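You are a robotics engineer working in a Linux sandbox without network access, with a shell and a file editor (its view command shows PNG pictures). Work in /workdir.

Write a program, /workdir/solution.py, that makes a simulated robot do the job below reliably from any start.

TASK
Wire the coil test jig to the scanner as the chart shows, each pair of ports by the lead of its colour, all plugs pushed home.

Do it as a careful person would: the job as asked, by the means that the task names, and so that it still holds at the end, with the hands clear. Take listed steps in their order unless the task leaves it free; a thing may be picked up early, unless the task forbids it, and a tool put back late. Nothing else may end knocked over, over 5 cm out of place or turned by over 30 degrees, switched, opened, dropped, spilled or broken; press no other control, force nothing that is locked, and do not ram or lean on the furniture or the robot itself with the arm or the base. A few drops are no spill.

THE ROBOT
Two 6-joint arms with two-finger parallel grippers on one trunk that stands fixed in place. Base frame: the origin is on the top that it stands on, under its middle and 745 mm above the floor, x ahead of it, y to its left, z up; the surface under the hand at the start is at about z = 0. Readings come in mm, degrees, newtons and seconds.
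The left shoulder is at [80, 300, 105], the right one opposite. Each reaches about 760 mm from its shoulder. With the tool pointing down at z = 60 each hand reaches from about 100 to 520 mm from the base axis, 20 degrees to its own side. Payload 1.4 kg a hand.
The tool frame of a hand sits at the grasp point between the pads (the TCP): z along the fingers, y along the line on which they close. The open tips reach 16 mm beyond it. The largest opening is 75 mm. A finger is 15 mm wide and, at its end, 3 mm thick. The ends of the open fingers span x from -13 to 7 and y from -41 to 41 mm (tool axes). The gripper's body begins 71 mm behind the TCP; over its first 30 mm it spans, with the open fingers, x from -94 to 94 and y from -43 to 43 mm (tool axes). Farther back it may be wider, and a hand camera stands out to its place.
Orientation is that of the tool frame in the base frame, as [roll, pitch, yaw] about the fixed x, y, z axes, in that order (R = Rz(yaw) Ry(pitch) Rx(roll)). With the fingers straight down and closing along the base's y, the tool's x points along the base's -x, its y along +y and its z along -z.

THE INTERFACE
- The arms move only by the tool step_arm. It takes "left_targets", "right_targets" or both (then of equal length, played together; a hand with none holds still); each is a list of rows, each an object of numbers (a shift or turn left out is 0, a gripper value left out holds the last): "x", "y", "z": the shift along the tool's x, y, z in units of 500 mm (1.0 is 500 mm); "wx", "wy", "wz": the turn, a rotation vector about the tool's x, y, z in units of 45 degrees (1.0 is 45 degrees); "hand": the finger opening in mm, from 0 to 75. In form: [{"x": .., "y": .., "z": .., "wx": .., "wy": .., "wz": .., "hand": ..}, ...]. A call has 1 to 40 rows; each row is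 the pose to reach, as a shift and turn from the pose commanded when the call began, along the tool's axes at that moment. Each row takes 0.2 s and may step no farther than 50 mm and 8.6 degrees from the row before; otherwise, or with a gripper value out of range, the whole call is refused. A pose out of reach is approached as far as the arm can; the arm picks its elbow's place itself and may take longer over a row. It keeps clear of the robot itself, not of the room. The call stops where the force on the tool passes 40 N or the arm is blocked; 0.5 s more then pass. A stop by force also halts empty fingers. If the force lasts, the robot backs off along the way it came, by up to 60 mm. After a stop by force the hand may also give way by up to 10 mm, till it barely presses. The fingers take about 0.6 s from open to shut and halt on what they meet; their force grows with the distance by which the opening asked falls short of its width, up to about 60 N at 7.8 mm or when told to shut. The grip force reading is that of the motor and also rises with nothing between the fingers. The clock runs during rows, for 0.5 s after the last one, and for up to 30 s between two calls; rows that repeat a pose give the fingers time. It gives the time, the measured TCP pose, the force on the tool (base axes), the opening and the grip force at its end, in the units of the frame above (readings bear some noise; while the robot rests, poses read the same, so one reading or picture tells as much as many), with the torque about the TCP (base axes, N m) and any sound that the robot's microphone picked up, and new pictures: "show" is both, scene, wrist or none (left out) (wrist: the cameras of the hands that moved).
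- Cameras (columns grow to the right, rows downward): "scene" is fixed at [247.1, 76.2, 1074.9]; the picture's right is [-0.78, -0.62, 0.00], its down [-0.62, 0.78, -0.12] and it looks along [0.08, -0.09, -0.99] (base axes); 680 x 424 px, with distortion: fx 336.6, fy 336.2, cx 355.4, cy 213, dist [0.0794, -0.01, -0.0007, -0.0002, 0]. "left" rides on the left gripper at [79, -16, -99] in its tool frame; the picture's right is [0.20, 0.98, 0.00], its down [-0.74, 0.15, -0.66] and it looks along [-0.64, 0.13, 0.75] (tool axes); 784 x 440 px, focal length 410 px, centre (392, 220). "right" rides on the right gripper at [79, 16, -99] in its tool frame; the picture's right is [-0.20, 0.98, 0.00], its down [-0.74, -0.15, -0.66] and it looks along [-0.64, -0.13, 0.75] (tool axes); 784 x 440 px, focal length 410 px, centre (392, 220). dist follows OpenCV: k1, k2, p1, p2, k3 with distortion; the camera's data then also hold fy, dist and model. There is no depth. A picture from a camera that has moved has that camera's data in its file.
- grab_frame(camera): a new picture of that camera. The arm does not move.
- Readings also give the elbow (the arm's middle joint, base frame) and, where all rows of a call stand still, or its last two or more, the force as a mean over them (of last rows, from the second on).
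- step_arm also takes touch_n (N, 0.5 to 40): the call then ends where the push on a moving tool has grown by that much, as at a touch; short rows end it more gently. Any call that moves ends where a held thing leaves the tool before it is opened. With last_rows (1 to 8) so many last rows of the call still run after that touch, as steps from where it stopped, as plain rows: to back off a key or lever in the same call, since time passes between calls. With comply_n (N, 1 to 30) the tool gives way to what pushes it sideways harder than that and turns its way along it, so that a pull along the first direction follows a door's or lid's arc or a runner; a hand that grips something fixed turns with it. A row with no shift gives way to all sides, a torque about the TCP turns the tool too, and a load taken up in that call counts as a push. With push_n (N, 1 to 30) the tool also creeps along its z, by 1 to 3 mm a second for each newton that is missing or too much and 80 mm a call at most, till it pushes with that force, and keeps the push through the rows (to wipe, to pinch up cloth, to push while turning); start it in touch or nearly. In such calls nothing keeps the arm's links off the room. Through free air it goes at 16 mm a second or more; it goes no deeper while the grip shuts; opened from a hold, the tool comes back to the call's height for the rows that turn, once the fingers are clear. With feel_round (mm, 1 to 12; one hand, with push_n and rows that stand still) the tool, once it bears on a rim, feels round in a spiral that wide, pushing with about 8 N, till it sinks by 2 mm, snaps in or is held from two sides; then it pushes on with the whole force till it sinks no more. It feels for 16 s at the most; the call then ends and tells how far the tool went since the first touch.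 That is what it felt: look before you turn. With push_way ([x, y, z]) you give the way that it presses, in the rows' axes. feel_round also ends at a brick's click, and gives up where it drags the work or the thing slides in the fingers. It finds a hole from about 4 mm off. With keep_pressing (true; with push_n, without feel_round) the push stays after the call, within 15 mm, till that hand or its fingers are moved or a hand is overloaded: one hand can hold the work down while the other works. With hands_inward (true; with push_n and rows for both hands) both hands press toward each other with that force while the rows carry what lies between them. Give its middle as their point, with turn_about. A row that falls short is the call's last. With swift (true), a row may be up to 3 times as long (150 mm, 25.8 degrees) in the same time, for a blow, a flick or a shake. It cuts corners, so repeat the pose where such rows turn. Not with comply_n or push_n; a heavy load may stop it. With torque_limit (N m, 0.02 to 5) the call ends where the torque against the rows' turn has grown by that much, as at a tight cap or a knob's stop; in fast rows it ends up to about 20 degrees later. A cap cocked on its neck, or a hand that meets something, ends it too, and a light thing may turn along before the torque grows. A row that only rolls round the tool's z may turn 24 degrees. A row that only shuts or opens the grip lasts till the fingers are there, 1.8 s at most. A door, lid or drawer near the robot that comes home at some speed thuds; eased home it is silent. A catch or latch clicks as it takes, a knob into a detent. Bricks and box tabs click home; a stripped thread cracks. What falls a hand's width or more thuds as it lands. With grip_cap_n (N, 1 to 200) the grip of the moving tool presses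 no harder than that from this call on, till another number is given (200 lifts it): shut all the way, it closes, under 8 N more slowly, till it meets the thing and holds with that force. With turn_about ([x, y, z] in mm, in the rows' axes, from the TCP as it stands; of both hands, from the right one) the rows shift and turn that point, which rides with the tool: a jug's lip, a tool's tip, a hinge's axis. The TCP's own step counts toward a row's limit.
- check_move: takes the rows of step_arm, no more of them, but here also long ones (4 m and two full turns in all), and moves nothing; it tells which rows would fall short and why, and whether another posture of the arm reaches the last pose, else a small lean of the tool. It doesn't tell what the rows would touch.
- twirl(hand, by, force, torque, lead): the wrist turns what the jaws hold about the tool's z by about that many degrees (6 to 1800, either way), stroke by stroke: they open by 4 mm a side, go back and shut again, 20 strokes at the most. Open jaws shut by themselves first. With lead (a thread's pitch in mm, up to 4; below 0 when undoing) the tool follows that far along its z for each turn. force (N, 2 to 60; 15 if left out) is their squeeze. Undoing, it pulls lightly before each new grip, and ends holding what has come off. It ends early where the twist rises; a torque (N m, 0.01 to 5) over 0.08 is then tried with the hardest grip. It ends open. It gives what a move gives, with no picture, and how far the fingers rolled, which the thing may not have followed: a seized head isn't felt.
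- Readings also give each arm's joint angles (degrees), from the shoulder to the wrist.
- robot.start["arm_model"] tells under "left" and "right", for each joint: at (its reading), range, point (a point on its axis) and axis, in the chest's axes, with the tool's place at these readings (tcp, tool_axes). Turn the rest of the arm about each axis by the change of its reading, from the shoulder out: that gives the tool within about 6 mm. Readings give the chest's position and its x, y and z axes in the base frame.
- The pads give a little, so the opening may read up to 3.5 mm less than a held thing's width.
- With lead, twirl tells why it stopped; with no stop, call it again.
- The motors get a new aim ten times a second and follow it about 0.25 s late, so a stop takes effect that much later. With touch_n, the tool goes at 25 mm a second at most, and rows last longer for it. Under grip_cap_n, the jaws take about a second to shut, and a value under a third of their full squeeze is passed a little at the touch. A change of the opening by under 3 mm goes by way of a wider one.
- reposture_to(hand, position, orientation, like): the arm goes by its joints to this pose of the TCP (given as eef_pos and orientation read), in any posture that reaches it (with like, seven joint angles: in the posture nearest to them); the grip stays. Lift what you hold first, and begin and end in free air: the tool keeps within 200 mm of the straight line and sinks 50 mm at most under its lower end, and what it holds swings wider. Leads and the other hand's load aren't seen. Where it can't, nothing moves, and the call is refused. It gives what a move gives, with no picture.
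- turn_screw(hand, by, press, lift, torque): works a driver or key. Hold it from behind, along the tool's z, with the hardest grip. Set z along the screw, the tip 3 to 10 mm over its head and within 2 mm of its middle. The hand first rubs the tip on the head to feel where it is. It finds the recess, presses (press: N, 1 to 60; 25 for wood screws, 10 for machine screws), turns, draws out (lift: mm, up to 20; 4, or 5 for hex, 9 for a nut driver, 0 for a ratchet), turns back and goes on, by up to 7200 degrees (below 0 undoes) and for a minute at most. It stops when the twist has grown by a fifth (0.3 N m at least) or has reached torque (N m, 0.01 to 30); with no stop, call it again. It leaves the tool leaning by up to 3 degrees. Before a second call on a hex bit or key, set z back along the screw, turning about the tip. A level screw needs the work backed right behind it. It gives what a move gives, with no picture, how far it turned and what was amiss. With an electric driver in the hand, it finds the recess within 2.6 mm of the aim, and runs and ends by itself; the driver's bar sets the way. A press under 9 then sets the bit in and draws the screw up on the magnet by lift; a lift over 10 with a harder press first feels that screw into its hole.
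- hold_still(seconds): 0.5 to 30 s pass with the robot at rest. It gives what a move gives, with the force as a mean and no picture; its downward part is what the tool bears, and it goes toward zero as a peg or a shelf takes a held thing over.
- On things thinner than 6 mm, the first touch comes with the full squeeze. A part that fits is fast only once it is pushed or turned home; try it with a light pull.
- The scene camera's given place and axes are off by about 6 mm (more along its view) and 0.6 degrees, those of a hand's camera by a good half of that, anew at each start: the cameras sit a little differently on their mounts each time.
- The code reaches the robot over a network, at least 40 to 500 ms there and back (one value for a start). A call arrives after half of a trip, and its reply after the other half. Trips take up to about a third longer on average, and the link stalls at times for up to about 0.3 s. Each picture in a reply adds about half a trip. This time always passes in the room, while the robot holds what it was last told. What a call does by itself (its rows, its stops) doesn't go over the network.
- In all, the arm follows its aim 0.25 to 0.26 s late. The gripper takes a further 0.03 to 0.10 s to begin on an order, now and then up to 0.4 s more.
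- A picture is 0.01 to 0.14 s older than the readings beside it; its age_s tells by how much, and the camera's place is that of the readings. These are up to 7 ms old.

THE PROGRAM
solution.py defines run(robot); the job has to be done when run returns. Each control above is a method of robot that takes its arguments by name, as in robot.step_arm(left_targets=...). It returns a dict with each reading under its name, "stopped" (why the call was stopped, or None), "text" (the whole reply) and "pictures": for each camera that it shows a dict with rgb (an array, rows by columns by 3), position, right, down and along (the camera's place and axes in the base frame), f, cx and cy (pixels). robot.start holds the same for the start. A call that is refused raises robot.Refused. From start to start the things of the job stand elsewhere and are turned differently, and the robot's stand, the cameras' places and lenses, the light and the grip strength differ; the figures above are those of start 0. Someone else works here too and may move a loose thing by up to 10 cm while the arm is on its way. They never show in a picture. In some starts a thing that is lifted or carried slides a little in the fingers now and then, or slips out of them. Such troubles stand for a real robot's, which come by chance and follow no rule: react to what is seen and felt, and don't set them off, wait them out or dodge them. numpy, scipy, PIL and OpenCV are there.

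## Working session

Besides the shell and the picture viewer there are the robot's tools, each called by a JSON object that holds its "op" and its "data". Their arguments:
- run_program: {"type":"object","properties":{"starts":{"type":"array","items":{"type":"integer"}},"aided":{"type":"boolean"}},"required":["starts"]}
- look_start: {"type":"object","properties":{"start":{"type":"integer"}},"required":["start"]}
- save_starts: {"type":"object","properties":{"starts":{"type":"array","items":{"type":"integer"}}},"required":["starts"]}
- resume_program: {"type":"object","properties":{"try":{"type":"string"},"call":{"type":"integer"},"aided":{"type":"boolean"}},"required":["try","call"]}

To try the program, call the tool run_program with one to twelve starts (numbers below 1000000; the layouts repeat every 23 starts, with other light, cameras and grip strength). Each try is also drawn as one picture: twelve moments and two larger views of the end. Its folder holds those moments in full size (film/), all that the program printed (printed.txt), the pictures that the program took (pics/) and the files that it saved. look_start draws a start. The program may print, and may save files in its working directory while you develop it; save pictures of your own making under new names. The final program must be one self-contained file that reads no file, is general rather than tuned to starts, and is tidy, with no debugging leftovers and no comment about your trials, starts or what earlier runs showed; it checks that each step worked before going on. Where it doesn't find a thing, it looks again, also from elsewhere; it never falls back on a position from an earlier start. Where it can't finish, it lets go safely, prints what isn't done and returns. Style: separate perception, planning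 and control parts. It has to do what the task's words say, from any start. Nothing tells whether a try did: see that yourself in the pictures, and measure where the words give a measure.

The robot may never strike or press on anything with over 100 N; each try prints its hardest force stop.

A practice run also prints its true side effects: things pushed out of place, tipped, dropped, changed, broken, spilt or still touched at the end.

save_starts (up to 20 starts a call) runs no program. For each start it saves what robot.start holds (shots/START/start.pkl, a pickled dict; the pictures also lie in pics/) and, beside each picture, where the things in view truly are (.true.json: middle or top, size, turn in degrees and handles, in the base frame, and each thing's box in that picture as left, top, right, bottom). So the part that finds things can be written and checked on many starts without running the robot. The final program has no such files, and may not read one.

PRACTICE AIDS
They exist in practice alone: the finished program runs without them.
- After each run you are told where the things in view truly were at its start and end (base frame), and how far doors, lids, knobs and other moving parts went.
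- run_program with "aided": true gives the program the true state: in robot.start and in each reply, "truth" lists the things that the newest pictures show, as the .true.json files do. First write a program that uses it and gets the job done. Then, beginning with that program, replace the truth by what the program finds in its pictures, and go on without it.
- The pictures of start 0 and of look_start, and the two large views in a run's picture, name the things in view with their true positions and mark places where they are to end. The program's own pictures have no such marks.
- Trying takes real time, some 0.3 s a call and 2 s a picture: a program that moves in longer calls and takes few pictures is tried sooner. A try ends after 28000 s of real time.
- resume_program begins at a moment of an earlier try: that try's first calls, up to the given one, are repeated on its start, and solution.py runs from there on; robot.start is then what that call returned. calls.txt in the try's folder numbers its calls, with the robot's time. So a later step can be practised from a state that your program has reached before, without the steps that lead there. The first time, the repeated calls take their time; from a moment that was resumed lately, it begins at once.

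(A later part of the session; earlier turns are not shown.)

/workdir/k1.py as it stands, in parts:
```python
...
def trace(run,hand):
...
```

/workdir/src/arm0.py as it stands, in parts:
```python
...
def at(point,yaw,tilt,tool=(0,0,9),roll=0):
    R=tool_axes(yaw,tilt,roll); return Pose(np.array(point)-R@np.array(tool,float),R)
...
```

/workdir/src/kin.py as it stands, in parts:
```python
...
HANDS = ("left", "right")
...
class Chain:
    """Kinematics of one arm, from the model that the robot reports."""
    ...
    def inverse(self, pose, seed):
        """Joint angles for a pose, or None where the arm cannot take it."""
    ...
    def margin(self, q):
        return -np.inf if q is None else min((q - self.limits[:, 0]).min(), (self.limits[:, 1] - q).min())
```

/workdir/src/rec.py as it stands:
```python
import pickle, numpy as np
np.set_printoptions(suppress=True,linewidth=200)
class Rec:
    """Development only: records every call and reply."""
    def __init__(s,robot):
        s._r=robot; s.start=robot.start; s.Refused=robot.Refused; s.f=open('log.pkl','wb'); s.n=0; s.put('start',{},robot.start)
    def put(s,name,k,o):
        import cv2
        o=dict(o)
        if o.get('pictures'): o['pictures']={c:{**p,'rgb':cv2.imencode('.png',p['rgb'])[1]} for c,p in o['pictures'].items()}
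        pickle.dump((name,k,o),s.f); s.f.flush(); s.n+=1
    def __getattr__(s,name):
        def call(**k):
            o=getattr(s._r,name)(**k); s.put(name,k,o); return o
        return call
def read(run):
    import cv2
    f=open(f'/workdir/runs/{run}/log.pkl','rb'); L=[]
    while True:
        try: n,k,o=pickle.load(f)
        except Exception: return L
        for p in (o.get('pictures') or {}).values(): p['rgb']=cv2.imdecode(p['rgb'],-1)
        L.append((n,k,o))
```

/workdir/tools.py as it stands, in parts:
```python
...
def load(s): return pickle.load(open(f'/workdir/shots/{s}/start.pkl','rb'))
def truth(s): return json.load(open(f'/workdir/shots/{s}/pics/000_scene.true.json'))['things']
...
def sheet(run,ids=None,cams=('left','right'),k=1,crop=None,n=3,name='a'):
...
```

{"op": "resume_program", "data": {"try": "009_start4", "call": 10, "aided": true}}

```text
start 4: the program ran to its end; ended at 328 s after 194 calls; force stops 0; side effects: green lead b is still touched; picture: runs/014_start4/film.png
truly, at the start (base frame, mm): coil scanner middle [497.0, -60.0, 58.0], turned -90.0 degrees; red lead middle [376.0, -35.0, 5.0]; red plug middle [310.0, 89.0, 6.0], turned 38.0 degrees; red plug middle [335.0, 102.0, 6.0], turned 29.0 degrees; yellow lead middle [290.0, -196.0, 2.0]; yellow plug middle [357.0, -68.0, 6.0], turned 137.0 degrees; yellow plug middle [380.0, -84.0, 6.0], turned 144.0 degrees; blue lead middle [233.0, 267.0, 4.0]; blue plug middle [164.0, 137.0, 6.0], turned -31.0 degrees; blue plug middle [143.0, 159.0, 6.0], turned -33.0 degrees; green lead middle [404.0, 279.0, 2.0]; green plug middle [412.0, 136.0, 6.0], turned -174.0 degrees; green plug middle [384.0, 137.0, 6.0], turned -6.0 degrees; orange lead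 middle [247.0, 318.0, 3.0]; orange plug middle [271.0, 175.0, 6.0], turned 178.0 degrees; orange plug middle [242.0, 177.0, 6.0], turned 4.0 degrees
truly, at the end (base frame, mm): coil scanner middle [498.0, -60.0, 58.0], turned -90.0 degrees; red lead middle [376.0, -35.0, 5.0]; yellow lead middle [290.0, -196.0, 2.0]; yellow plug middle [357.0, -68.0, 6.0], turned 137.0 degrees; yellow plug middle [380.0, -84.0, 6.0], turned 144.0 degrees; blue lead middle [233.0, 266.0, 4.0]; blue plug middle [164.0, 137.0, 6.0], turned -31.0 degrees; blue plug middle [143.0, 159.0, 6.0], turned -33.0 degrees; green lead middle [321.0, 153.0, 12.0]; green plug middle [448.0, 102.0, 6.0], turned -142.0 degrees; green plug middle [406.0, 42.0, 36.0], turned 101.0 degrees; orange lead middle [247.0, 315.0, 3.0]; orange plug middle [233.0, 170.0, 6.0], turned 1.0 degrees; purple lead middle [342.0, 322.0, 2.0]; purple plug middle [333.0, 178.0, 6.0], turned -12.0 degrees; black lead middle [223.0, -304.0, 3.0]

left 252.8 goal [396.3  37.7  58.8] err [-4.1  1.6 -5.2] [ 0.8  1.1 -0.2] dq [ 0.15  0.37  0.21  0.75 -0.23  0.03] F [ 2.3 -2.2 -0.7] w 11.0 None
left 254.2 goal [398.6  37.8  51.9] err [-1.2  3.  -2.2] [0.2 0.4 0.4] dq [-0.19 -0.06  0.39  0.24  0.    0.28] F [-0.4  0.1  1.3] w 11.0 None
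('OFF', [0, -4]) 269.6 tip [-3.2 -0.7 -6. ] w [0.1 0.3 0. ] F [0.0, 1.0, -0.1] 11.0 None []
(2, 0) 271.2 tip [-0.7 -0.1 -6.8] w [ 0.2  0.5 -0.1] F [-5.2, 3.5, -0.9] 11.0 None []
(4, 0) 272.8 tip [-0.6 -0.2 -6.9] w [ 0.3  0.7 -0.3] F [-5.7, 3.5, -0.1] 11.0 None []
(6, 1) 274.4 tip [-0.1 -0.2 -6.8] w [ 0.4  0.8 -0.5] F [-6.8, 3.8, -0.1] 11.0 None []
(8, 2.5) 276.0 tip [ 0.4  0.1 -6.9] w [ 0.8  1.1 -0.7] F [-9.0, 3.2, 1.6] 11.0 None [] [417.0, 42.0, 36.0] [28.0, 43.0] [[498.0, -60.0, 58.0]]
left 277.6 goal [396.2  38.1  49.7] err [-1.7  1.2 -5.1] [ 0.7  1.  -0.3] dq [-0.07  0.67 -0.13  0.53 -0.36 -0.26] F [ 3.2 -2.8 -0.1] w 11.0 None
left 278.9 goal [398.6  41.8  55.9] err [-0.   2.3 -3.3] [0.2 0.5 0.2] dq [-0.31  0.27  0.19  0.05 -0.22  0.01] F [ 2.6 -3.4 -0.1] w 11.0 None
('OFF', [4, 0]) 294.6 tip [-3.2  2.9 -0.1] w [-0.   0.  -0.1] F [-0.6, 0.5, -0.5] 11.0 None []
(2, 0) 296.2 tip [-1.   3.9 -0.4] w [-0.1  0.1 -0.2] F [-3.2, 1.9, -0.3] 11.0 None []
(4, 0) 297.7 tip [-0.5  3.8 -0.5] w [ 0.   0.1 -0.4] F [-5.5, 3.9, -0.6] 11.0 None []
(6, 1) 299.3 tip [ 0.   4.  -0.7] w [ 0.4  0.5 -0.4] F [-6.5, 3.1, 1.0] 11.0 None []
(8, 2.5) 300.9 tip [ 0.5  4.2 -0.6] w [ 0.7  0.9 -0.6] F [-9.4, 3.4, 2.1] 11.0 None [] [417.0, 46.0, 42.0] [34.0, 50.0] [[498.0, -60.0, 58.0]]
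left 302.5 goal [396.3  42.2  55.8] err [-3.6  1.3 -4.8] [ 0.7  1.  -0.2] dq [ 0.14  0.39  0.15  0.67 -0.2   0.04] F [ 3.  -3.1 -1.3] w 11.0 None
left 303.9 goal [398.6  33.8  55.9] err [-0.8 -2.7  1.2] [-0.1  0.2 -0.4] dq [ 0.24  0.16 -0.58  0.5  -0.23 -0.  ] F [-2.4  4.4  0.5] w 11.0 None
('OFF', [-4, 0]) 319.5 tip [-3.3 -4.9  0.1] w [-0.   0.2 -0. ] F [0.9, -0.2, 0.1] 11.0 None []
(2, 0) 321.1 tip [-0.4 -4.5 -0.7] w [ 0.   0.5 -0.2] F [-4.0, 3.8, -0.5] 11.0 None []
(4, 0) 322.6 tip [-0.3 -4.5 -0.9] w [ 0.2  0.7 -0.4] F [-5.0, 4.2, 0.5] 11.0 None []
(6, 1) 324.2 tip [-0.  -4.4 -0.9] w [ 0.2  0.7 -0.4] F [-7.2, 3.8, -0.7] 11.0 None []
(8, 2.5) 325.7 tip [ 0.4 -4.  -0.8] w [ 0.6  0.9 -0.8] F [-9.1, 3.2, 0.8] 11.0 None [] [417.0, 38.0, 42.0] [34.0, 49.0] [[498.0, -60.0, 58.0]]
left 327.3 goal [396.2  34.1  55.6] err [-2.   0.6 -4.9] [ 0.7  1.  -0.3] dq [ 0.03  0.69 -0.22  0.65 -0.32 -0.16] F [ 2.8 -2.3  0. ] w 11.0 None
```

```bash
cd /workdir; grep -v '^left' runs/014_start4/printed.txt | cut -c1-220
```

```text
('OFF', [2, 0]) 45.5 tip [-2.3 -0.8  2. ] w [-0.4 -0.2  0.1] F [-3.0, 3.2, -0.9] 10.8 None []
(2, 0) 47.1 tip [-0.4  1.1  1.3] w [-0.4 -0.  -0. ] F [-4.3, 2.8, -0.3] 10.8 None []
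(4, 0) 48.8 tip [0.8 0.8 0.5] w [-0.3 -0.  -0.1] F [-2.9, 3.2, -0.2] 10.8 None []
(6, 1) 50.3 tip [3.7 0.1 0.4] w [-0.4 -0.  -0.1] F [-4.5, 3.5, -1.7] 10.8 None []
(8, 2.5) 51.9 tip [5.7 0.6 0.5] w [-0.4 -0.1 -0. ] F [-5.9, 4.5, -1.3] 10.8 None [] [423.0, 42.0, 42.0] [35.0, 49.0] [[498.0, -60.0, 58.0]]
('OFF', [-2, 0]) 70.5 tip [-3.3 -3.4 -0. ] w [-0.  -0.1 -0.2] F [-2.6, 3.1, -0.2] 10.8 None []
(2, 0) 72.1 tip [-0.5 -3.7 -0.1] w [-0.1  0.1 -0.3] F [-4.7, 3.3, -1.2] 10.8 None []
(4, 0) 73.7 tip [-0.4 -3.9 -0.4] w [ 0.   0.2 -0.5] F [-4.8, 2.9, 0.7] 10.8 None []
(6, 1) 75.2 tip [-0.  -3.7 -0.5] w [ 0.2  0.3 -0.6] F [-7.6, 3.8, 0.1] 10.8 None []
(8, 2.5) 76.7 tip [ 0.5 -3.4 -0.2] w [ 0.5  0.4 -1. ] F [-9.2, 3.4, 0.3] 10.8 None [] [417.0, 39.0, 42.0] [34.0, 49.0] [[498.0, -60.0, 58.0]]
('OFF', [0, 2]) 95.3 tip [-3.  -1.2  1.9] w [-0.1 -0.1 -0.1] F [-1.6, 2.8, -0.2] 10.8 None []
(2, 0) 96.8 tip [-0.5  0.1  1.7] w [-0.3 -0.1 -0.2] F [-3.5, 3.3, -0.2] 10.8 None []
(4, 0) 98.5 tip [0.2 1.  0.2] w [-0.1  0.1 -0.1] F [-3.1, 2.5, -1.4] 10.8 None []
(6, 1) 100.0 tip [3.2 0.2 0.4] w [-0.3 -0.  -0.2] F [-4.1, 2.8, -1.6] 10.8 None []
(8, 2.5) 101.7 tip [5.9 0.5 0.6] w [-0.2 -0.1 -0.1] F [-6.6, 5.0, -1.8] 10.8 None [] [423.0, 42.0, 42.0] [35.0, 49.0] [[498.0, -60.0, 58.0]]
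('OFF', [0, -2]) 120.2 tip [-3.3 -0.7 -1.8] w [-0.1 -0.1  0.2] F [1.7, -1.4, -0.1] 10.8 None []
(2, 0) 121.9 tip [-0.7  0.1 -2.3] w [-0.2 -0.  -0. ] F [-3.8, 1.2, -1.0] 10.8 None []
(4, 0) 123.4 tip [-0.5 -0.1 -2.5] w [-0.2  0.1 -0.2] F [-3.3, 2.3, 0.5] 10.8 None []
(6, 1) 125.0 tip [-0.3  0.  -2.8] w [ 0.   0.3 -0.3] F [-6.9, 3.3, -0.2] 10.8 None []
(8, 2.5) 126.7 tip [ 0.2  0.4 -3. ] w [ 0.2  0.4 -0.3] F [-9.5, 4.1, 0.5] 10.8 None [] [417.0, 42.0, 39.0] [32.0, 46.0] [[498.0, -60.0, 58.0]]
('OFF', [3, 0]) 145.5 tip [-3.4  1.7 -0.1] w [-0.   0.1  0.1] F [-0.3, -0.4, -1.3] 10.8 None []
(2, 0) 147.1 tip [-1.2  2.8 -0.6] w [-0.1  0.1  0.1] F [-4.1, 1.8, -0.6] 10.8 None []
(4, 0) 148.6 tip [-0.7  2.9 -1.1] w [-0.1  0.2 -0.1] F [-3.7, 3.0, -0.2] 10.8 None []
(6, 1) 150.3 tip [-0.   2.1 -2.1] w [ 0.2  0.6 -0.4] F [-7.4, 3.0, -0.1] 10.8 None []
(8, 2.5) 151.8 tip [ 0.5  2.5 -2.1] w [ 0.5  0.6 -0.6] F [-8.3, 3.6, 0.4] 10.8 None [] [417.0, 45.0, 40.0] [33.0, 48.0] [[498.0, -60.0, 58.0]]
('OFF', [-3, 0]) 170.5 tip [-3.7 -4.8  0. ] w [-0.3 -0.2  0.1] F [-2.8, 2.3, -0.8] 10.8 None []
(2, 0) 172.0 tip [-1.2 -4.1  0.6] w [-0.6 -0.2  0.1] F [-3.0, 1.6, -0.3] 10.8 None []
(4, 0) 173.6 tip [-0.5 -3.3 -1.3] w [-0.4  0.1  0.1] F [-4.5, 3.5, -0.6] 10.8 None []
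(6, 1) 175.2 tip [-0.1 -3.2 -1.2] w [-0.1  0.1 -0.4] F [-6.7, 3.9, 0.4] 10.8 None []
(8, 2.5) 176.8 tip [ 0.3 -2.8 -1.3] w [ 0.2  0.4 -0.5] F [-9.1, 4.3, 0.8] 10.8 None [] [417.0, 39.0, 41.0] [34.0, 48.0] [[498.0, -60.0, 58.0]]
('OFF', [0, 3]) 195.3 tip [-2.9 -0.6  3. ] w [ 0.  0. -0.] F [-0.2, 0.4, 0.0] 10.8 None []
(2, 0) 196.8 tip [-0.4  0.1  1.6] w [ 0.   0.3 -0.1] F [-3.9, 2.5, -1.4] 10.8 None []
(4, 0) 198.4 tip [ 1.3 -0.2  0.5] w [ 0.1  0.4 -0.1] F [-4.4, 1.9, -1.2] 11.0 None []
(6, 1) 200.0 tip [3.5 0.3 0.2] w [ 0.   0.5 -0.2] F [-4.0, 3.6, -1.2] 11.0 None []
(8, 2.5) 201.6 tip [5.  0.4 0.5] w [-0.1  0.3 -0.1] F [-5.3, 2.1, -1.0] 11.0 None [] [422.0, 43.0, 42.0] [35.0, 50.0] [[498.0, -60.0, 58.0]]
('OFF', [0, -3]) 220.1 tip [-3.2 -1.3 -2.9] w [ 0.   0.  -0.3] F [-0.8, 0.0, 0.3] 11.0 None []
(2, 0) 221.6 tip [-0.7 -0.7 -3.6] w [-0.1  0.2 -0.5] F [-4.4, 3.5, -0.1] 11.0 None []
(4, 0) 223.2 tip [-0.6 -0.7 -3.8] w [ 0.1  0.5 -0.7] F [-5.3, 2.8, -0.1] 11.0 None []
(6, 1) 224.7 tip [-0.3 -0.6 -3.7] w [ 0.2  0.5 -0.8] F [-6.0, 2.8, 0.3] 11.0 None []
(8, 2.5) 226.2 tip [ 0.4 -0.2 -3.9] w [ 0.5  0.6 -1. ] F [-8.9, 4.9, 1.0] 11.0 None [] [417.0, 42.0, 38.0] [31.0, 46.0] [[498.0, -60.0, 58.0]]
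('OFF', [0, 4]) 245.0 tip [-3.2 -1.1  4.1] w [-0.2  0.1  0.1] F [1.1, -1.5, 0.2] 11.0 None []
(2, 0) 246.5 tip [-0.4 -0.7  4.1] w [-0.2  0.2 -0.1] F [-5.1, 3.9, 0.7] 11.0 None []
(4, 0) 248.0 tip [-0.4 -0.9  3.5] w [ 0.   0.5 -0.2] F [-5.2, 2.6, -1.2] 11.0 None []
(6, 1) 249.6 tip [-0.2 -1.   2.5] w [ 0.   0.7 -0.4] F [-5.3, 2.8, -0.4] 11.0 None []
(8, 2.5) 251.2 tip [ 0.6 -0.6  2.4] w [ 0.2  0.8 -0.8] F [-9.4, 3.7, -0.1] 11.0 None [] [417.0, 41.0, 45.0] [37.0, 52.0] [[498.0, -60.0, 58.0]]
('OFF', [0, -4]) 269.6 tip [-3.2 -0.7 -6. ] w [0.1 0.3 0. ] F [0.0, 1.0, -0.1] 11.0 None []
(2, 0) 271.2 tip [-0.7 -0.1 -6.8] w [ 0.2  0.5 -0.1] F [-5.2, 3.5, -0.9] 11.0 None []
(4, 0) 272.8 tip [-0.6 -0.2 -6.9] w [ 0.3  0.7 -0.3] F [-5.7, 3.5, -0.1] 11.0 None []
(6, 1) 274.4 tip [-0.1 -0.2 -6.8] w [ 0.4  0.8 -0.5] F [-6.8, 3.8, -0.1] 11.0 None []
(8, 2.5) 276.0 tip [ 0.4  0.1 -6.9] w [ 0.8  1.1 -0.7] F [-9.0, 3.2, 1.6] 11.0 None [] [417.0, 42.0, 36.0] [28.0, 43.0] [[498.0, -60.0, 58.0]]
('OFF', [4, 0]) 294.6 tip [-3.2  2.9 -0.1] w [-0.   0.  -0.1] F [-0.6, 0.5, -0.5] 11.0 None []
(2, 0) 296.2 tip [-1.   3.9 -0.4] w [-0.1  0.1 -0.2] F [-3.2, 1.9, -0.3] 11.0 None []
(4, 0) 297.7 tip [-0.5  3.8 -0.5] w [ 0.   0.1 -0.4] F [-5.5, 3.9, -0.6] 11.0 None []
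(6, 1) 299.3 tip [ 0.   4.  -0.7] w [ 0.4  0.5 -0.4] F [-6.5, 3.1, 1.0] 11.0 None []
(8, 2.5) 300.9 tip [ 0.5  4.2 -0.6] w [ 0.7  0.9 -0.6] F [-9.4, 3.4, 2.1] 11.0 None [] [417.0, 46.0, 42.0] [34.0, 50.0] [[498.0, -60.0, 58.0]]
('OFF', [-4, 0]) 319.5 tip [-3.3 -4.9  0.1] w [-0.   0.2 -0. ] F [0.9, -0.2, 0.1] 11.0 None []
(2, 0) 321.1 tip [-0.4 -4.5 -0.7] w [ 0.   0.5 -0.2] F [-4.0, 3.8, -0.5] 11.0 None []
(4, 0) 322.6 tip [-0.3 -4.5 -0.9] w [ 0.2  0.7 -0.4] F [-5.0, 4.2, 0.5] 11.0 None []
(6, 1) 324.2 tip [-0.  -4.4 -0.9] w [ 0.2  0.7 -0.4] F [-7.2, 3.8, -0.7] 11.0 None []
(8, 2.5) 325.7 tip [ 0.4 -4.  -0.8] w [ 0.6  0.9 -0.8] F [-9.1, 3.2, 0.8] 11.0 None [] [417.0, 38.0, 42.0] [34.0, 49.0] [[498.0, -60.0, 58.0]]
```

```bash
cd /workdir; cat > k2.py <<'E'
from k1 import *
import k1,rec
R=rec.read
def rd(run):
    L=R(run); L[0][2].setdefault('arm_model',load(4)['arm_model']); return L
k1.read=rd
o=trace('014_start4','left')
for i in range(14,50): print(i+1,'want',o[i,1]-o[i-1,0],'dq',o[i,0]-o[i-1,0],'lead',o[i,1]-o[i,0])
import matplotlib; matplotlib.use('Agg'); import matplotlib.pyplot as plt
E
python3 k2.py
```

```text
15 want [-0.91  1.18 -2.15 -3.04  0.88 -0.65] dq [-0.2   0.21 -0.25 -0.07  0.03 -0.2 ] lead [-0.7   0.97 -1.9  -2.97  0.85 -0.45]
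16 want [ 1.78 -2.71  3.26  1.22  1.5   1.91] dq [ 1.52 -1.3   2.4   0.49  0.59  1.2 ] lead [ 0.26 -1.41  0.85  0.73  0.91  0.71]
17 want [ 0.94 -0.44 -1.89  1.44  1.45  1.27] dq [ 0.62  0.02 -0.77  0.66  0.4   0.73] lead [ 0.32 -0.46 -1.12  0.78  1.05  0.55]
18 want [-1.22  1.56 -1.79 -1.49  0.66 -1.21] dq [-0.96  0.66 -0.68 -0.37  0.04 -0.83] lead [-0.26  0.9  -1.1  -1.12  0.62 -0.38]
19 want [ 0.49  1.02 -1.4  -1.28 -0.78 -0.11] dq [ 0.31  0.2  -0.37 -0.03 -0.07  0.06] lead [ 0.18  0.82 -1.03 -1.25 -0.71 -0.18]
20 want [-0.58  0.25 -0.31 -0.33 -0.21 -0.05] dq [-0.28 -0.1   0.13 -0.11  0.07 -0.03] lead [-0.29  0.34 -0.44 -0.22 -0.28 -0.03]
21 want [ 0.45  0.1  -0.98 -0.06 -0.81 -0.01] dq [ 0.27 -0.02 -0.03 -0.03 -0.1  -0.06] lead [ 0.18  0.13 -0.95 -0.03 -0.71  0.05]
22 want [-0.58  0.86 -0.28 -0.01 -0.21  0.02] dq [-0.31  0.14 -0.15  0.16  0.02  0.07] lead [-0.27  0.72 -0.13 -0.17 -0.23 -0.05]
23 want [ 0.52 -0.88 -0.04 -0.05 -0.07 -0.02] dq [ 0.29 -0.12  0.15 -0.14  0.03  0.01] lead [ 0.23 -0.75 -0.18  0.09 -0.1  -0.03]
24 want [-0.56  0.88 -0.96  0.03 -0.03 -0.01] dq [-0.28  0.07 -0.05  0.01  0.03 -0.05] lead [-0.27  0.81 -0.91  0.02 -0.06  0.04]
25 want [ 0.57  0.24 -0.27  0.    0.7   0.01] dq [ 0.3  -0.02 -0.02  0.04  0.    0.  ] lead [ 0.27  0.26 -0.25 -0.04  0.69  0.01]
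26 want [-0.56  0.08 -0.07 -0.01  0.21  0.  ] dq [-0.37 -0.07  0.07 -0.03 -0.04 -0.06] lead [-0.19  0.14 -0.14  0.02  0.24  0.07]
27 want [ 0.55  0.88 -0.97  0.01 -0.76  0.02] dq [ 0.37  0.06 -0.03 -0.07 -0.04  0.03] lead [ 0.18  0.82 -0.94  0.08 -0.71 -0.01]
28 want [-0.67  1.22 -1.38 -1.01 -0.84 -0.84] dq [-0.4   0.38 -0.57  0.07 -0.5  -0.36] lead [-0.27  0.84 -0.81 -1.08 -0.34 -0.48]
29 want [-0.48  1.11 -1.16 -1.1  -0.46 -0.68] dq [-0.01  0.12 -0.14  0.1  -0.06 -0.19] lead [-0.47  0.99 -1.02 -1.2  -0.39 -0.49]
30 want [-0.87  1.24 -1.54 -2.15  0.04 -0.72] dq [-0.04  0.15 -0.25  0.25  0.   -0.19] lead [-0.83  1.09 -1.28 -2.4   0.04 -0.53]
31 want [-1.32  1.32 -1.88 -3.82  0.75 -0.77] dq [-0.13  0.01 -0.11  0.07 -0.21 -0.56] lead [-1.19  1.31 -1.77 -3.89  0.96 -0.21]
32 want [ 1.8  -2.68  3.22  1.24  1.49  1.94] dq [ 1.51 -1.12  2.34  0.59  0.5   1.21] lead [ 0.29 -1.56  0.88  0.65  1.    0.74]
33 want [-1.17 -1.92 -1.21 -1.7   1.26  1.28] dq [-0.94 -0.61 -0.15 -0.61  0.18  0.54] lead [-0.23 -1.31 -1.06 -1.09  1.07  0.74]
34 want [-0.78  1.34 -1.7  -1.27  0.24 -1.08] dq [-0.65  0.25 -0.74 -0.14 -0.08 -0.63] lead [-0.14  1.09 -0.96 -1.13  0.32 -0.45]
35 want [ 0.61  1.41 -1.15 -1.21 -0.69 -0.14] dq [ 0.38  0.35 -0.09 -0.29 -0.04  0.05] lead [ 0.22  1.06 -1.06 -0.93 -0.65 -0.18]
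36 want [-0.57 -0.92 -0.32  0.96 -0.2  -0.05] dq [-0.31 -0.12  0.04  0.44  0.09  0.01] lead [-0.26 -0.79 -0.36  0.52 -0.29 -0.07]
37 want [ 0.55  0.98 -1.15 -1.02 -0.7  -0.02] dq [ 0.26  0.06  0.   -0.15 -0.1  -0.07] lead [ 0.29  0.92 -1.15 -0.87 -0.6   0.05]
38 want [-0.53  0.97 -1.33 -0.91 -0.18  0.01] dq [-0.33  0.   -0.1  -0.21 -0.03 -0.02] lead [-0.2   0.97 -1.23 -0.71 -0.15  0.03]
39 want [ 0.57  0.29 -0.34 -0.21 -0.04  0.01] dq [ 0.36  0.01 -0.04  0.06  0.03  0.05] lead [ 0.21  0.28 -0.31 -0.27 -0.07 -0.04]
40 want [-0.57  0.08 -0.09 -0.08 -0.02 -0.01] dq [-0.39 -0.02  0.08 -0.1  -0.05 -0.08] lead [-0.19  0.1  -0.17  0.02  0.03  0.07]
41 want [ 0.6   0.03 -0.05  0.01  0.01  0.02] dq [ 0.38  0.01 -0.03  0.05  0.04  0.07] lead [ 0.22  0.01 -0.02 -0.04 -0.03 -0.05]
42 want [-0.56  0.   -0.01 -0.01 -0.01 -0.02] dq [-0.31 -0.06  0.11 -0.05 -0.01 -0.01] lead [-0.25  0.06 -0.11  0.04 -0.   -0.  ]
43 want [ 0.56  0.86 -0.95  0.01 -0.   -0.  ] dq [ 0.31  0.1  -0.12  0.02  0.01  0.01] lead [ 0.25  0.76 -0.84 -0.   -0.01 -0.01]
44 want [-0.67  1.22 -1.38 -1.01 -0.84 -0.84] dq [-0.47  0.06 -0.   -0.35 -0.36 -0.41] lead [-0.2   1.16 -1.38 -0.66 -0.47 -0.42]
45 want [-0.41  1.44 -1.73 -0.68 -0.59 -0.62] dq [-0.17  0.25 -0.09  0.04 -0.1  -0.11] lead [-0.24  1.19 -1.64 -0.72 -0.49 -0.51]
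46 want [-0.63  1.44 -2.16 -1.68 -0.06 -0.74] dq [-0.26  0.39 -0.46 -0.22 -0.19 -0.26] lead [-0.37  1.05 -1.7  -1.46  0.13 -0.49]
47 want [-0.86  1.28 -2.3  -2.89  0.82 -0.72] dq [-0.24  0.35 -0.45 -0.02  0.   -0.24] lead [-0.61  0.93 -1.85 -2.87  0.82 -0.48]
48 want [ 1.78 -2.71  3.26  1.22  1.5   1.91] dq [ 1.41 -1.38  2.37  0.59  0.4   1.11] lead [ 0.37 -1.33  0.89  0.63  1.1   0.8 ]
49 want [ 0.8  -1.25  1.31 -1.62  1.46  1.26] dq [ 0.6   0.01  0.18 -0.11  0.6   0.87] lead [ 0.2  -1.26  1.12 -1.52  0.86  0.39]
50 want [-1.28  1.46 -1.88 -1.55  0.24 -1.28] dq [-1.15  0.3  -0.64 -0.5   0.02 -0.66] lead [-0.13  1.16 -1.24 -1.05  0.22 -0.62]Traceback (most recent call last):
  File "/workdir/k2.py", line 9, in <module>
    import matplotlib; matplotlib.use('Agg'); import matplotlib.pyplot as plt
    ^^^^^^^^^^^^^^^^^
ModuleNotFoundError: No module named 'matplotlib'
```

```bash
cd /workdir; ls -l --time-style=full-iso runs/014_start4/ | head -12; cat > k3.py <<'E'
import sys; sys.path.insert(0,'/workdir/src')
from arm0 import *
from tools import load,truth
np.set_printoptions(suppress=True,linewidth=200,precision=0)
st=load(4)
toe=(7,0,15)
for hand in HANDS:
    ch=Chain(st['arm_model'][hand],np.array([0,0,105.]))
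    print(hand,ch.limits.T)
    for roll in (0,20 if hand=='right' else -20, -20 if hand=='right' else 20):
      q=ch.at.copy(); out=[]
      s=1 if hand=='left' else -1
      for y in range(400,-420,-40):
        qq=ch.inverse(at((440,s*y,36),0,42,toe,roll),q)
        if qq is not None: q=qq
        out.append(f'{s*y}:{ch.margin(qq):.0f}')
      print(roll,' '.join(out))
ch=Chain(st['arm_model']['left'],np.array([0,0,105.]))
for tilt in (42,15):
  print('left arm tilt',tilt,'feasible heading range')
  for x in (420,360,300,240,180,120):
    row=[]
    for y in (400,300,200,100,0,-100,-200):
        ok=[]
        for yaw in range(-180,180,15):
            best=-1
            b=np.degrees(np.arctan2(y-300,x-60)); d=(yaw-b+180)%360-180
            for seed in ([-b,20,80,60,90,np.clip(d,-110,110)],):
                qq=ch.inverse(at((x,y,0),yaw,tilt,toe),seed); best=max(best,ch.margin(qq))
            ok.append('#' if best>4 else '.')
        row.append(''.join(ok[:12])+'|'+''.join(ok[12:]))
    print(x,' '.join(row))
for s in range(23):
    T=truth(s); print(s,[ (t['name'][:3],int(t['centre'][0]),int(t['centre'][1])) for t in T if 'plug' in t['name'] or 'scanner' in t['name']])
E
python3 k3.py
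```

```text
total 7888
-rw-r--r-- 1 agent agent    4122 1970-01-01 00:00:00.000000000 +0000 calls.txt
drwxr-xr-x 2 agent agent    4096 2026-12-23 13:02:04.283703291 +0000 film
-rw-r--r-- 1 agent agent 1348156 1970-01-01 00:00:00.000000000 +0000 film.png
-rw-r--r-- 1 agent agent 6691572 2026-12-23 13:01:26.987701508 +0000 log.pkl
drwxr-xr-x 2 agent agent    4096 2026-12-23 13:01:24.083131399 +0000 pics
-rw-r--r-- 1 agent agent    9388 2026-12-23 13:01:26.987701508 +0000 printed.txt
-rw-r--r-- 1 agent agent    1549 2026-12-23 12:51:38.598973361 +0000 solution.py
left [[-148.  -88.    2.  -88.    2. -118.]
 [ 173.  118.  175.   88.  178.  118.]]
0 400:50 360:47 320:46 280:46 240:47 200:50 160:54 120:59 80:65 40:62 0:60 -40:55 -80:48 -120:39 -160:-inf -200:-inf -240:-inf -280:-inf -320:-inf -360:-inf -400:-inf
-20 400:55 360:51 320:47 280:45 240:43 200:44 160:45 120:48 80:53 40:58 0:64 -40:72 -80:69 -120:67 -160:63 -200:50 -240:-inf -280:-inf -320:-inf -360:-inf -400:-inf
20 400:44 360:43 320:45 280:47 240:51 200:55 160:52 120:50 80:48 40:47 0:39 -40:29 -80:-inf -120:-inf -160:-inf -200:-inf -240:-inf -280:-inf -320:-inf -360:-inf -400:-inf
right [[-148.  -88.    2.  -88.    2. -118.]
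 [ 173.  118.  175.   88.  178.  118.]]
0 -400:50 -360:47 -320:46 -280:46 -240:47 -200:50 -160:54 -120:59 -80:65 -40:62 0:60 40:55 80:48 120:39 160:-inf 200:-inf 240:-inf 280:-inf 320:-inf 360:-inf 400:-inf
20 -400:55 -360:51 -320:47 -280:45 -240:43 -200:44 -160:45 -120:48 -80:52 -40:58 0:64 40:72 80:69 120:67 160:63 200:50 240:-inf 280:-inf 320:-inf 360:-inf 400:-inf
-20 -400:44 -360:43 -320:45 -280:47 -240:51 -200:55 -160:52 -120:50 -80:48 -40:47 0:39 40:29 80:-inf 120:-inf 160:-inf 200:-inf 240:-inf 280:-inf 320:-inf 360:-inf 400:-inf
left arm tilt 42 feasible heading range
420 .......#####|########.... ......######|#######..... .....#######|######...... ....########|#####....... ....########|####........ ....########|##.......... ......######|............
360 .......#####|########.... ......######|#######..... .....#######|######...... ....########|#####....... ...#########|####........ ...#########|###......... .....#######|............
300 ........####|########.... .......#####|######...... .....#######|#####....... ....########|####........ ...#########|####........ ..##########|###......... ....########|#...........
240 .........###|########.... .......#####|######...... .....#######|####........ ...#########|###......... ..##########|###......... ..##########|###......... ...#########|#...........
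180 ..........##|########.... ........####|.####....... .....#######|###......... ...#########|##.......... ..##########|##.......... .###########|##.......... ..##########|#...........
120 ............|####.####... ............|............ ....####.###|#........... ..##########|#........... .###########|#........... .###########|##.......... .###########|#...........
left arm tilt 15 feasible heading range
420 ......######|#########... .....#######|########.... ....########|#######..... ...#########|######...... ..##########|#####....... ............|............ ............|............
360 ......######|#########... .....#######|########.... ....########|#######..... ...#########|######...... ..##########|#####....... ...#########|###......... ............|............
300 ......######|##########.. .....#######|########.... ...#########|#######..... ..##########|#####....... ..##########|#####....... .###########|####........ ............|............
240 .......#####|##########.. .....#######|########.... ...#########|######...... ..##########|#####....... .###########|####........ .###########|####........ ............|............
180 ........####|###########. .....#######|########.... ..##########|#####....... .###########|####........ ############|####........ ############|###......... ..##########|............
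120 .........###|############ .....#######|########.... .###########|####........ ############|###......... ############|###......... ############|###........# .###########|#...........
0 [('coi', 497, -210), ('red', 309, -82), ('red', 336, -91), ('yel', 357, -171), ('yel', 384, -173), ('blu', 204, 73), ('blu', 176, 79), ('gre', 402, -20), ('gre', 374, -18), ('ora', 274, 74), ('ora', 233, 80)]
1 [('coi', 497, -210), ('red', 260, -84), ('red', 289, -83), ('yel', 379, -213), ('yel', 406, -204), ('blu', 190, -53), ('blu', 165, -66), ('gre', 391, -31), ('gre', 364, -22), ('ora', 275, 23), ('ora', 246, 26)]
2 [('coi', 497, -210), ('red', 253, -103), ('red', 280, -97), ('yel', 332, -83), ('yel', 360, -77), ('blu', 156, -14), ('blu', 129, -4), ('gre', 411, 48), ('gre', 379, 50), ('ora', 257, -11), ('ora', 229, -20)]
3 [('coi', 498, -160), ('red', 380, -48), ('red', 407, -51), ('yel', 352, -122), ('yel', 376, -136), ('blu', 261, 1), ('blu', 231, -7), ('gre', 372, 29), ('gre', 344, 29), ('ora', 165, 26), ('ora', 147, 27)]
4 [('coi', 497, -60), ('red', 310, 89), ('red', 335, 102), ('yel', 357, -68), ('yel', 380, -84), ('blu', 164, 137), ('blu', 143, 159), ('gre', 412, 136), ('gre', 384, 137), ('ora', 271, 175), ('ora', 242, 177)]
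5 [('coi', 497, -110), ('red', 302, 20), ('red', 325, 37), ('yel', 364, -69), ('yel', 392, -70), ('blu', 191, 21), ('blu', 166, 33), ('gre', 415, 198), ('gre', 387, 203), ('ora', 256, 117), ('ora', 228, 113)]
6 [('coi', 497, -110), ('red', 279, -13), ('red', 304, 0), ('yel', 372, -154), ('yel', 404, -144), ('blu', 223, 24), ('blu', 196, 32), ('gre', 330, 72), ('gre', 302, 77), ('ora', 271, 164), ('ora', 244, 155)]
7 [('coi', 497, -210), ('yel', 336, -276), ('yel', 362, -264), ('blu', 166, -80), ('blu', 139, -73), ('gre', 397, -41), ('gre', 372, -55), ('ora', 251, 25), ('ora', 229, 17)]
8 [('coi', 497, -210), ('red', 289, -144), ('red', 313, -131), ('yel', 332, -257), ('yel', 357, -244), ('blu', 135, -9), ('blu', 107, -4), ('gre', 361, -28), ('gre', 332, -29), ('ora', 235, 3), ('ora', 208, 13)]
9 [('coi', 498, -210), ('red', 289, -63), ('red', 316, -70), ('yel', 345, -228), ('yel', 370, -241), ('blu', 139, -74), ('blu', 111, -70), ('gre', 392, 40), ('gre', 364, 40), ('ora', 199, 33), ('ora', 173, 30)]
10 [('coi', 497, -110), ('red', 342, -28), ('red', 370, -29), ('yel', 362, -215), ('yel', 389, -216), ('blu', 297, 39), ('blu', 263, 33), ('gre', 373, 50), ('gre', 353, 57), ('ora', 176, 85), ('ora', 148, 82)]
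11 [('coi', 497, -110), ('red', 339, 11), ('red', 367, 13), ('yel', 326, -165), ('yel', 354, -159), ('blu', 185, 151), ('blu', 162, 167), ('gre', 397, 103), ('gre', 369, 105), ('ora', 252, 53), ('ora', 226, 41)]
12 [('coi', 497, -10), ('red', 341, 119), ('red', 369, 114), ('yel', 343, -56), ('yel', 365, -72), ('blu', 242, 176), ('blu', 216, 164), ('gre', 392, 240), ('gre', 364, 240), ('ora', 278, 254), ('ora', 249, 255)]
13 [('coi', 497, -110), ('red', 283, 13), ('red', 306, -3), ('yel', 364, -204), ('yel', 389, -191), ('blu', 154, 113), ('blu', 129, 125), ('gre', 400, 87), ('gre', 373, 80), ('ora', 258, 127), ('ora', 230, 125)]
14 [('coi', 497, -10), ('red', 302, 110), ('red', 328, 102), ('yel', 347, 27), ('yel', 372, 20), ('blu', 251, 187), ('blu', 224, 186), ('gre', 392, 240), ('gre', 364, 240), ('ora', 192, 195), ('ora', 164, 201)]
15 [('coi', 497, -160), ('red', 293, -56), ('red', 319, -66), ('yel', 385, -100), ('yel', 413, -100), ('blu', 182, 32), ('blu', 155, 43), ('gre', 386, 16), ('gre', 358, 18), ('ora', 289, 185), ('ora', 262, 183)]
16 [('coi', 497, -110), ('red', 280, 32), ('red', 305, 20), ('yel', 390, -163), ('yel', 418, -162), ('blu', 202, 34), ('blu', 178, 49), ('gre', 395, 90), ('gre', 367, 89), ('ora', 284, 229), ('ora', 256, 227)]
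17 [('coi', 497, -110), ('red', 324, 5), ('red', 351, 9), ('yel', 341, -198), ('yel', 369, -200), ('blu', 196, 74), ('blu', 173, 91), ('gre', 402, 119), ('gre', 374, 121), ('ora', 274, 171), ('ora', 246, 166)]
18 [('coi', 497, -110), ('red', 284, 1), ('red', 308, -13), ('yel', 372, -61), ('yel', 396, -77), ('blu', 225, 93), ('blu', 200, 105), ('gre', 401, 88), ('gre', 375, 77), ('ora', 275, 219), ('ora', 249, 221)]
19 [('coi', 497, -110), ('red', 387, -205), ('red', 414, -211), ('yel', 370, -118), ('yel', 396, -109), ('blu', 262, 3), ('blu', 240, 19), ('gre', 384, 72), ('gre', 361, 55), ('ora', 247, 132), ('ora', 219, 133)]
20 [('coi', 497, -110), ('red', 352, -10), ('red', 379, -2), ('yel', 386, -156), ('yel', 411, -143), ('blu', 292, 32), ('blu', 265, 31), ('gre', 392, 140), ('gre', 364, 140), ('ora', 201, 80), ('ora', 180, 87)]
21 [('coi', 498, -210), ('red', 351, -84), ('red', 379, -83), ('yel', 349, -293), ('yel', 381, -296), ('blu', 111, -80), ('blu', 83, -83), ('gre', 319, -37), ('gre', 291, -36), ('ora', 234, -21), ('ora', 206, -22)]
22 [('coi', 497, -110), ('red', 288, -12), ('red', 314, -3), ('yel', 368, -210), ('yel', 393, -224), ('blu', 211, 26), ('blu', 183, 29), ('gre', 401, 73), ('gre', 372, 70), ('ora', 252, 144), ('ora', 227, 131)]
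```

```bash
cd /workdir; grep -n "at(\|go(\|move(" runs/005_start4/solution.py | head -20; sed -n '/^def run/,$p' runs/005_start4/solution.py; python3 -c "
from tools import *
sheet('005_start4',None,k=0.5,n=4)"
```

```text
8:    A['left'].move(P(330,300,170,0,25),opening=0); A['right'].move(P(330,-300,170,0,25),opening=0)
12:            try: a.move(P(x,yc+y,z,yaw,tilt),show='wrist')
15:            try: a.move(P(x,y*s,z,yaw*s,tilt),show='wrist',opening=24)
17:        a.move(P(250,s*250,150,-60*s,25),P(150,s*550,150,50*s,25) if s<0 else P(300,330,200,0,40),show='scene',opening=0)
def run(robot):
    robot=Rec(robot)
    A={h:Arm(robot,h) for h in HANDS}
    P=lambda x,y,z,*a:Pose((x,y,z),tool_axes(*a))
    A['left'].move(P(330,300,170,0,25),opening=0); A['right'].move(P(330,-300,170,0,25),opening=0)
    for h,yc,s in (('left',205,1),('right',-60,-1)):
        a=A[h]
        for x,y,z,yaw,tilt in [(330,0,150,0,35),(300,0,120,0,45),(330,0,90,0,35),(330,70,70,0,30),(330,-70,70,0,30),(390,-90,60,0,30),(390,-30,60,0,30),(390,30,60,0,30),(390,90,60,0,30),(360,0,70,15,30),(360,0,70,-15,30),(360,0,100,0,15),(380,0,170,0,15),(330,-s*130,120,0,35),(330,-s*130,260,0,60),(350,-s*130,330,0,80)]:
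            try: a.move(P(x,yc+y,z,yaw,tilt),show='wrist')
            except AssertionError as e: print(e)
        for x,y,z,yaw,tilt in [(330,120,150,-60,30),(330,60,100,-90,30),(330,60,60,-90,30),(230,60,100,-90,20),(230,60,50,-60,30)]:
            try: a.move(P(x,y*s,z,yaw*s,tilt),show='wrist',opening=24)
            except AssertionError as e: print(e)
        a.move(P(250,s*250,150,-60*s,25),P(150,s*550,150,50*s,25) if s<0 else P(300,330,200,0,40),show='scene',opening=0)
```

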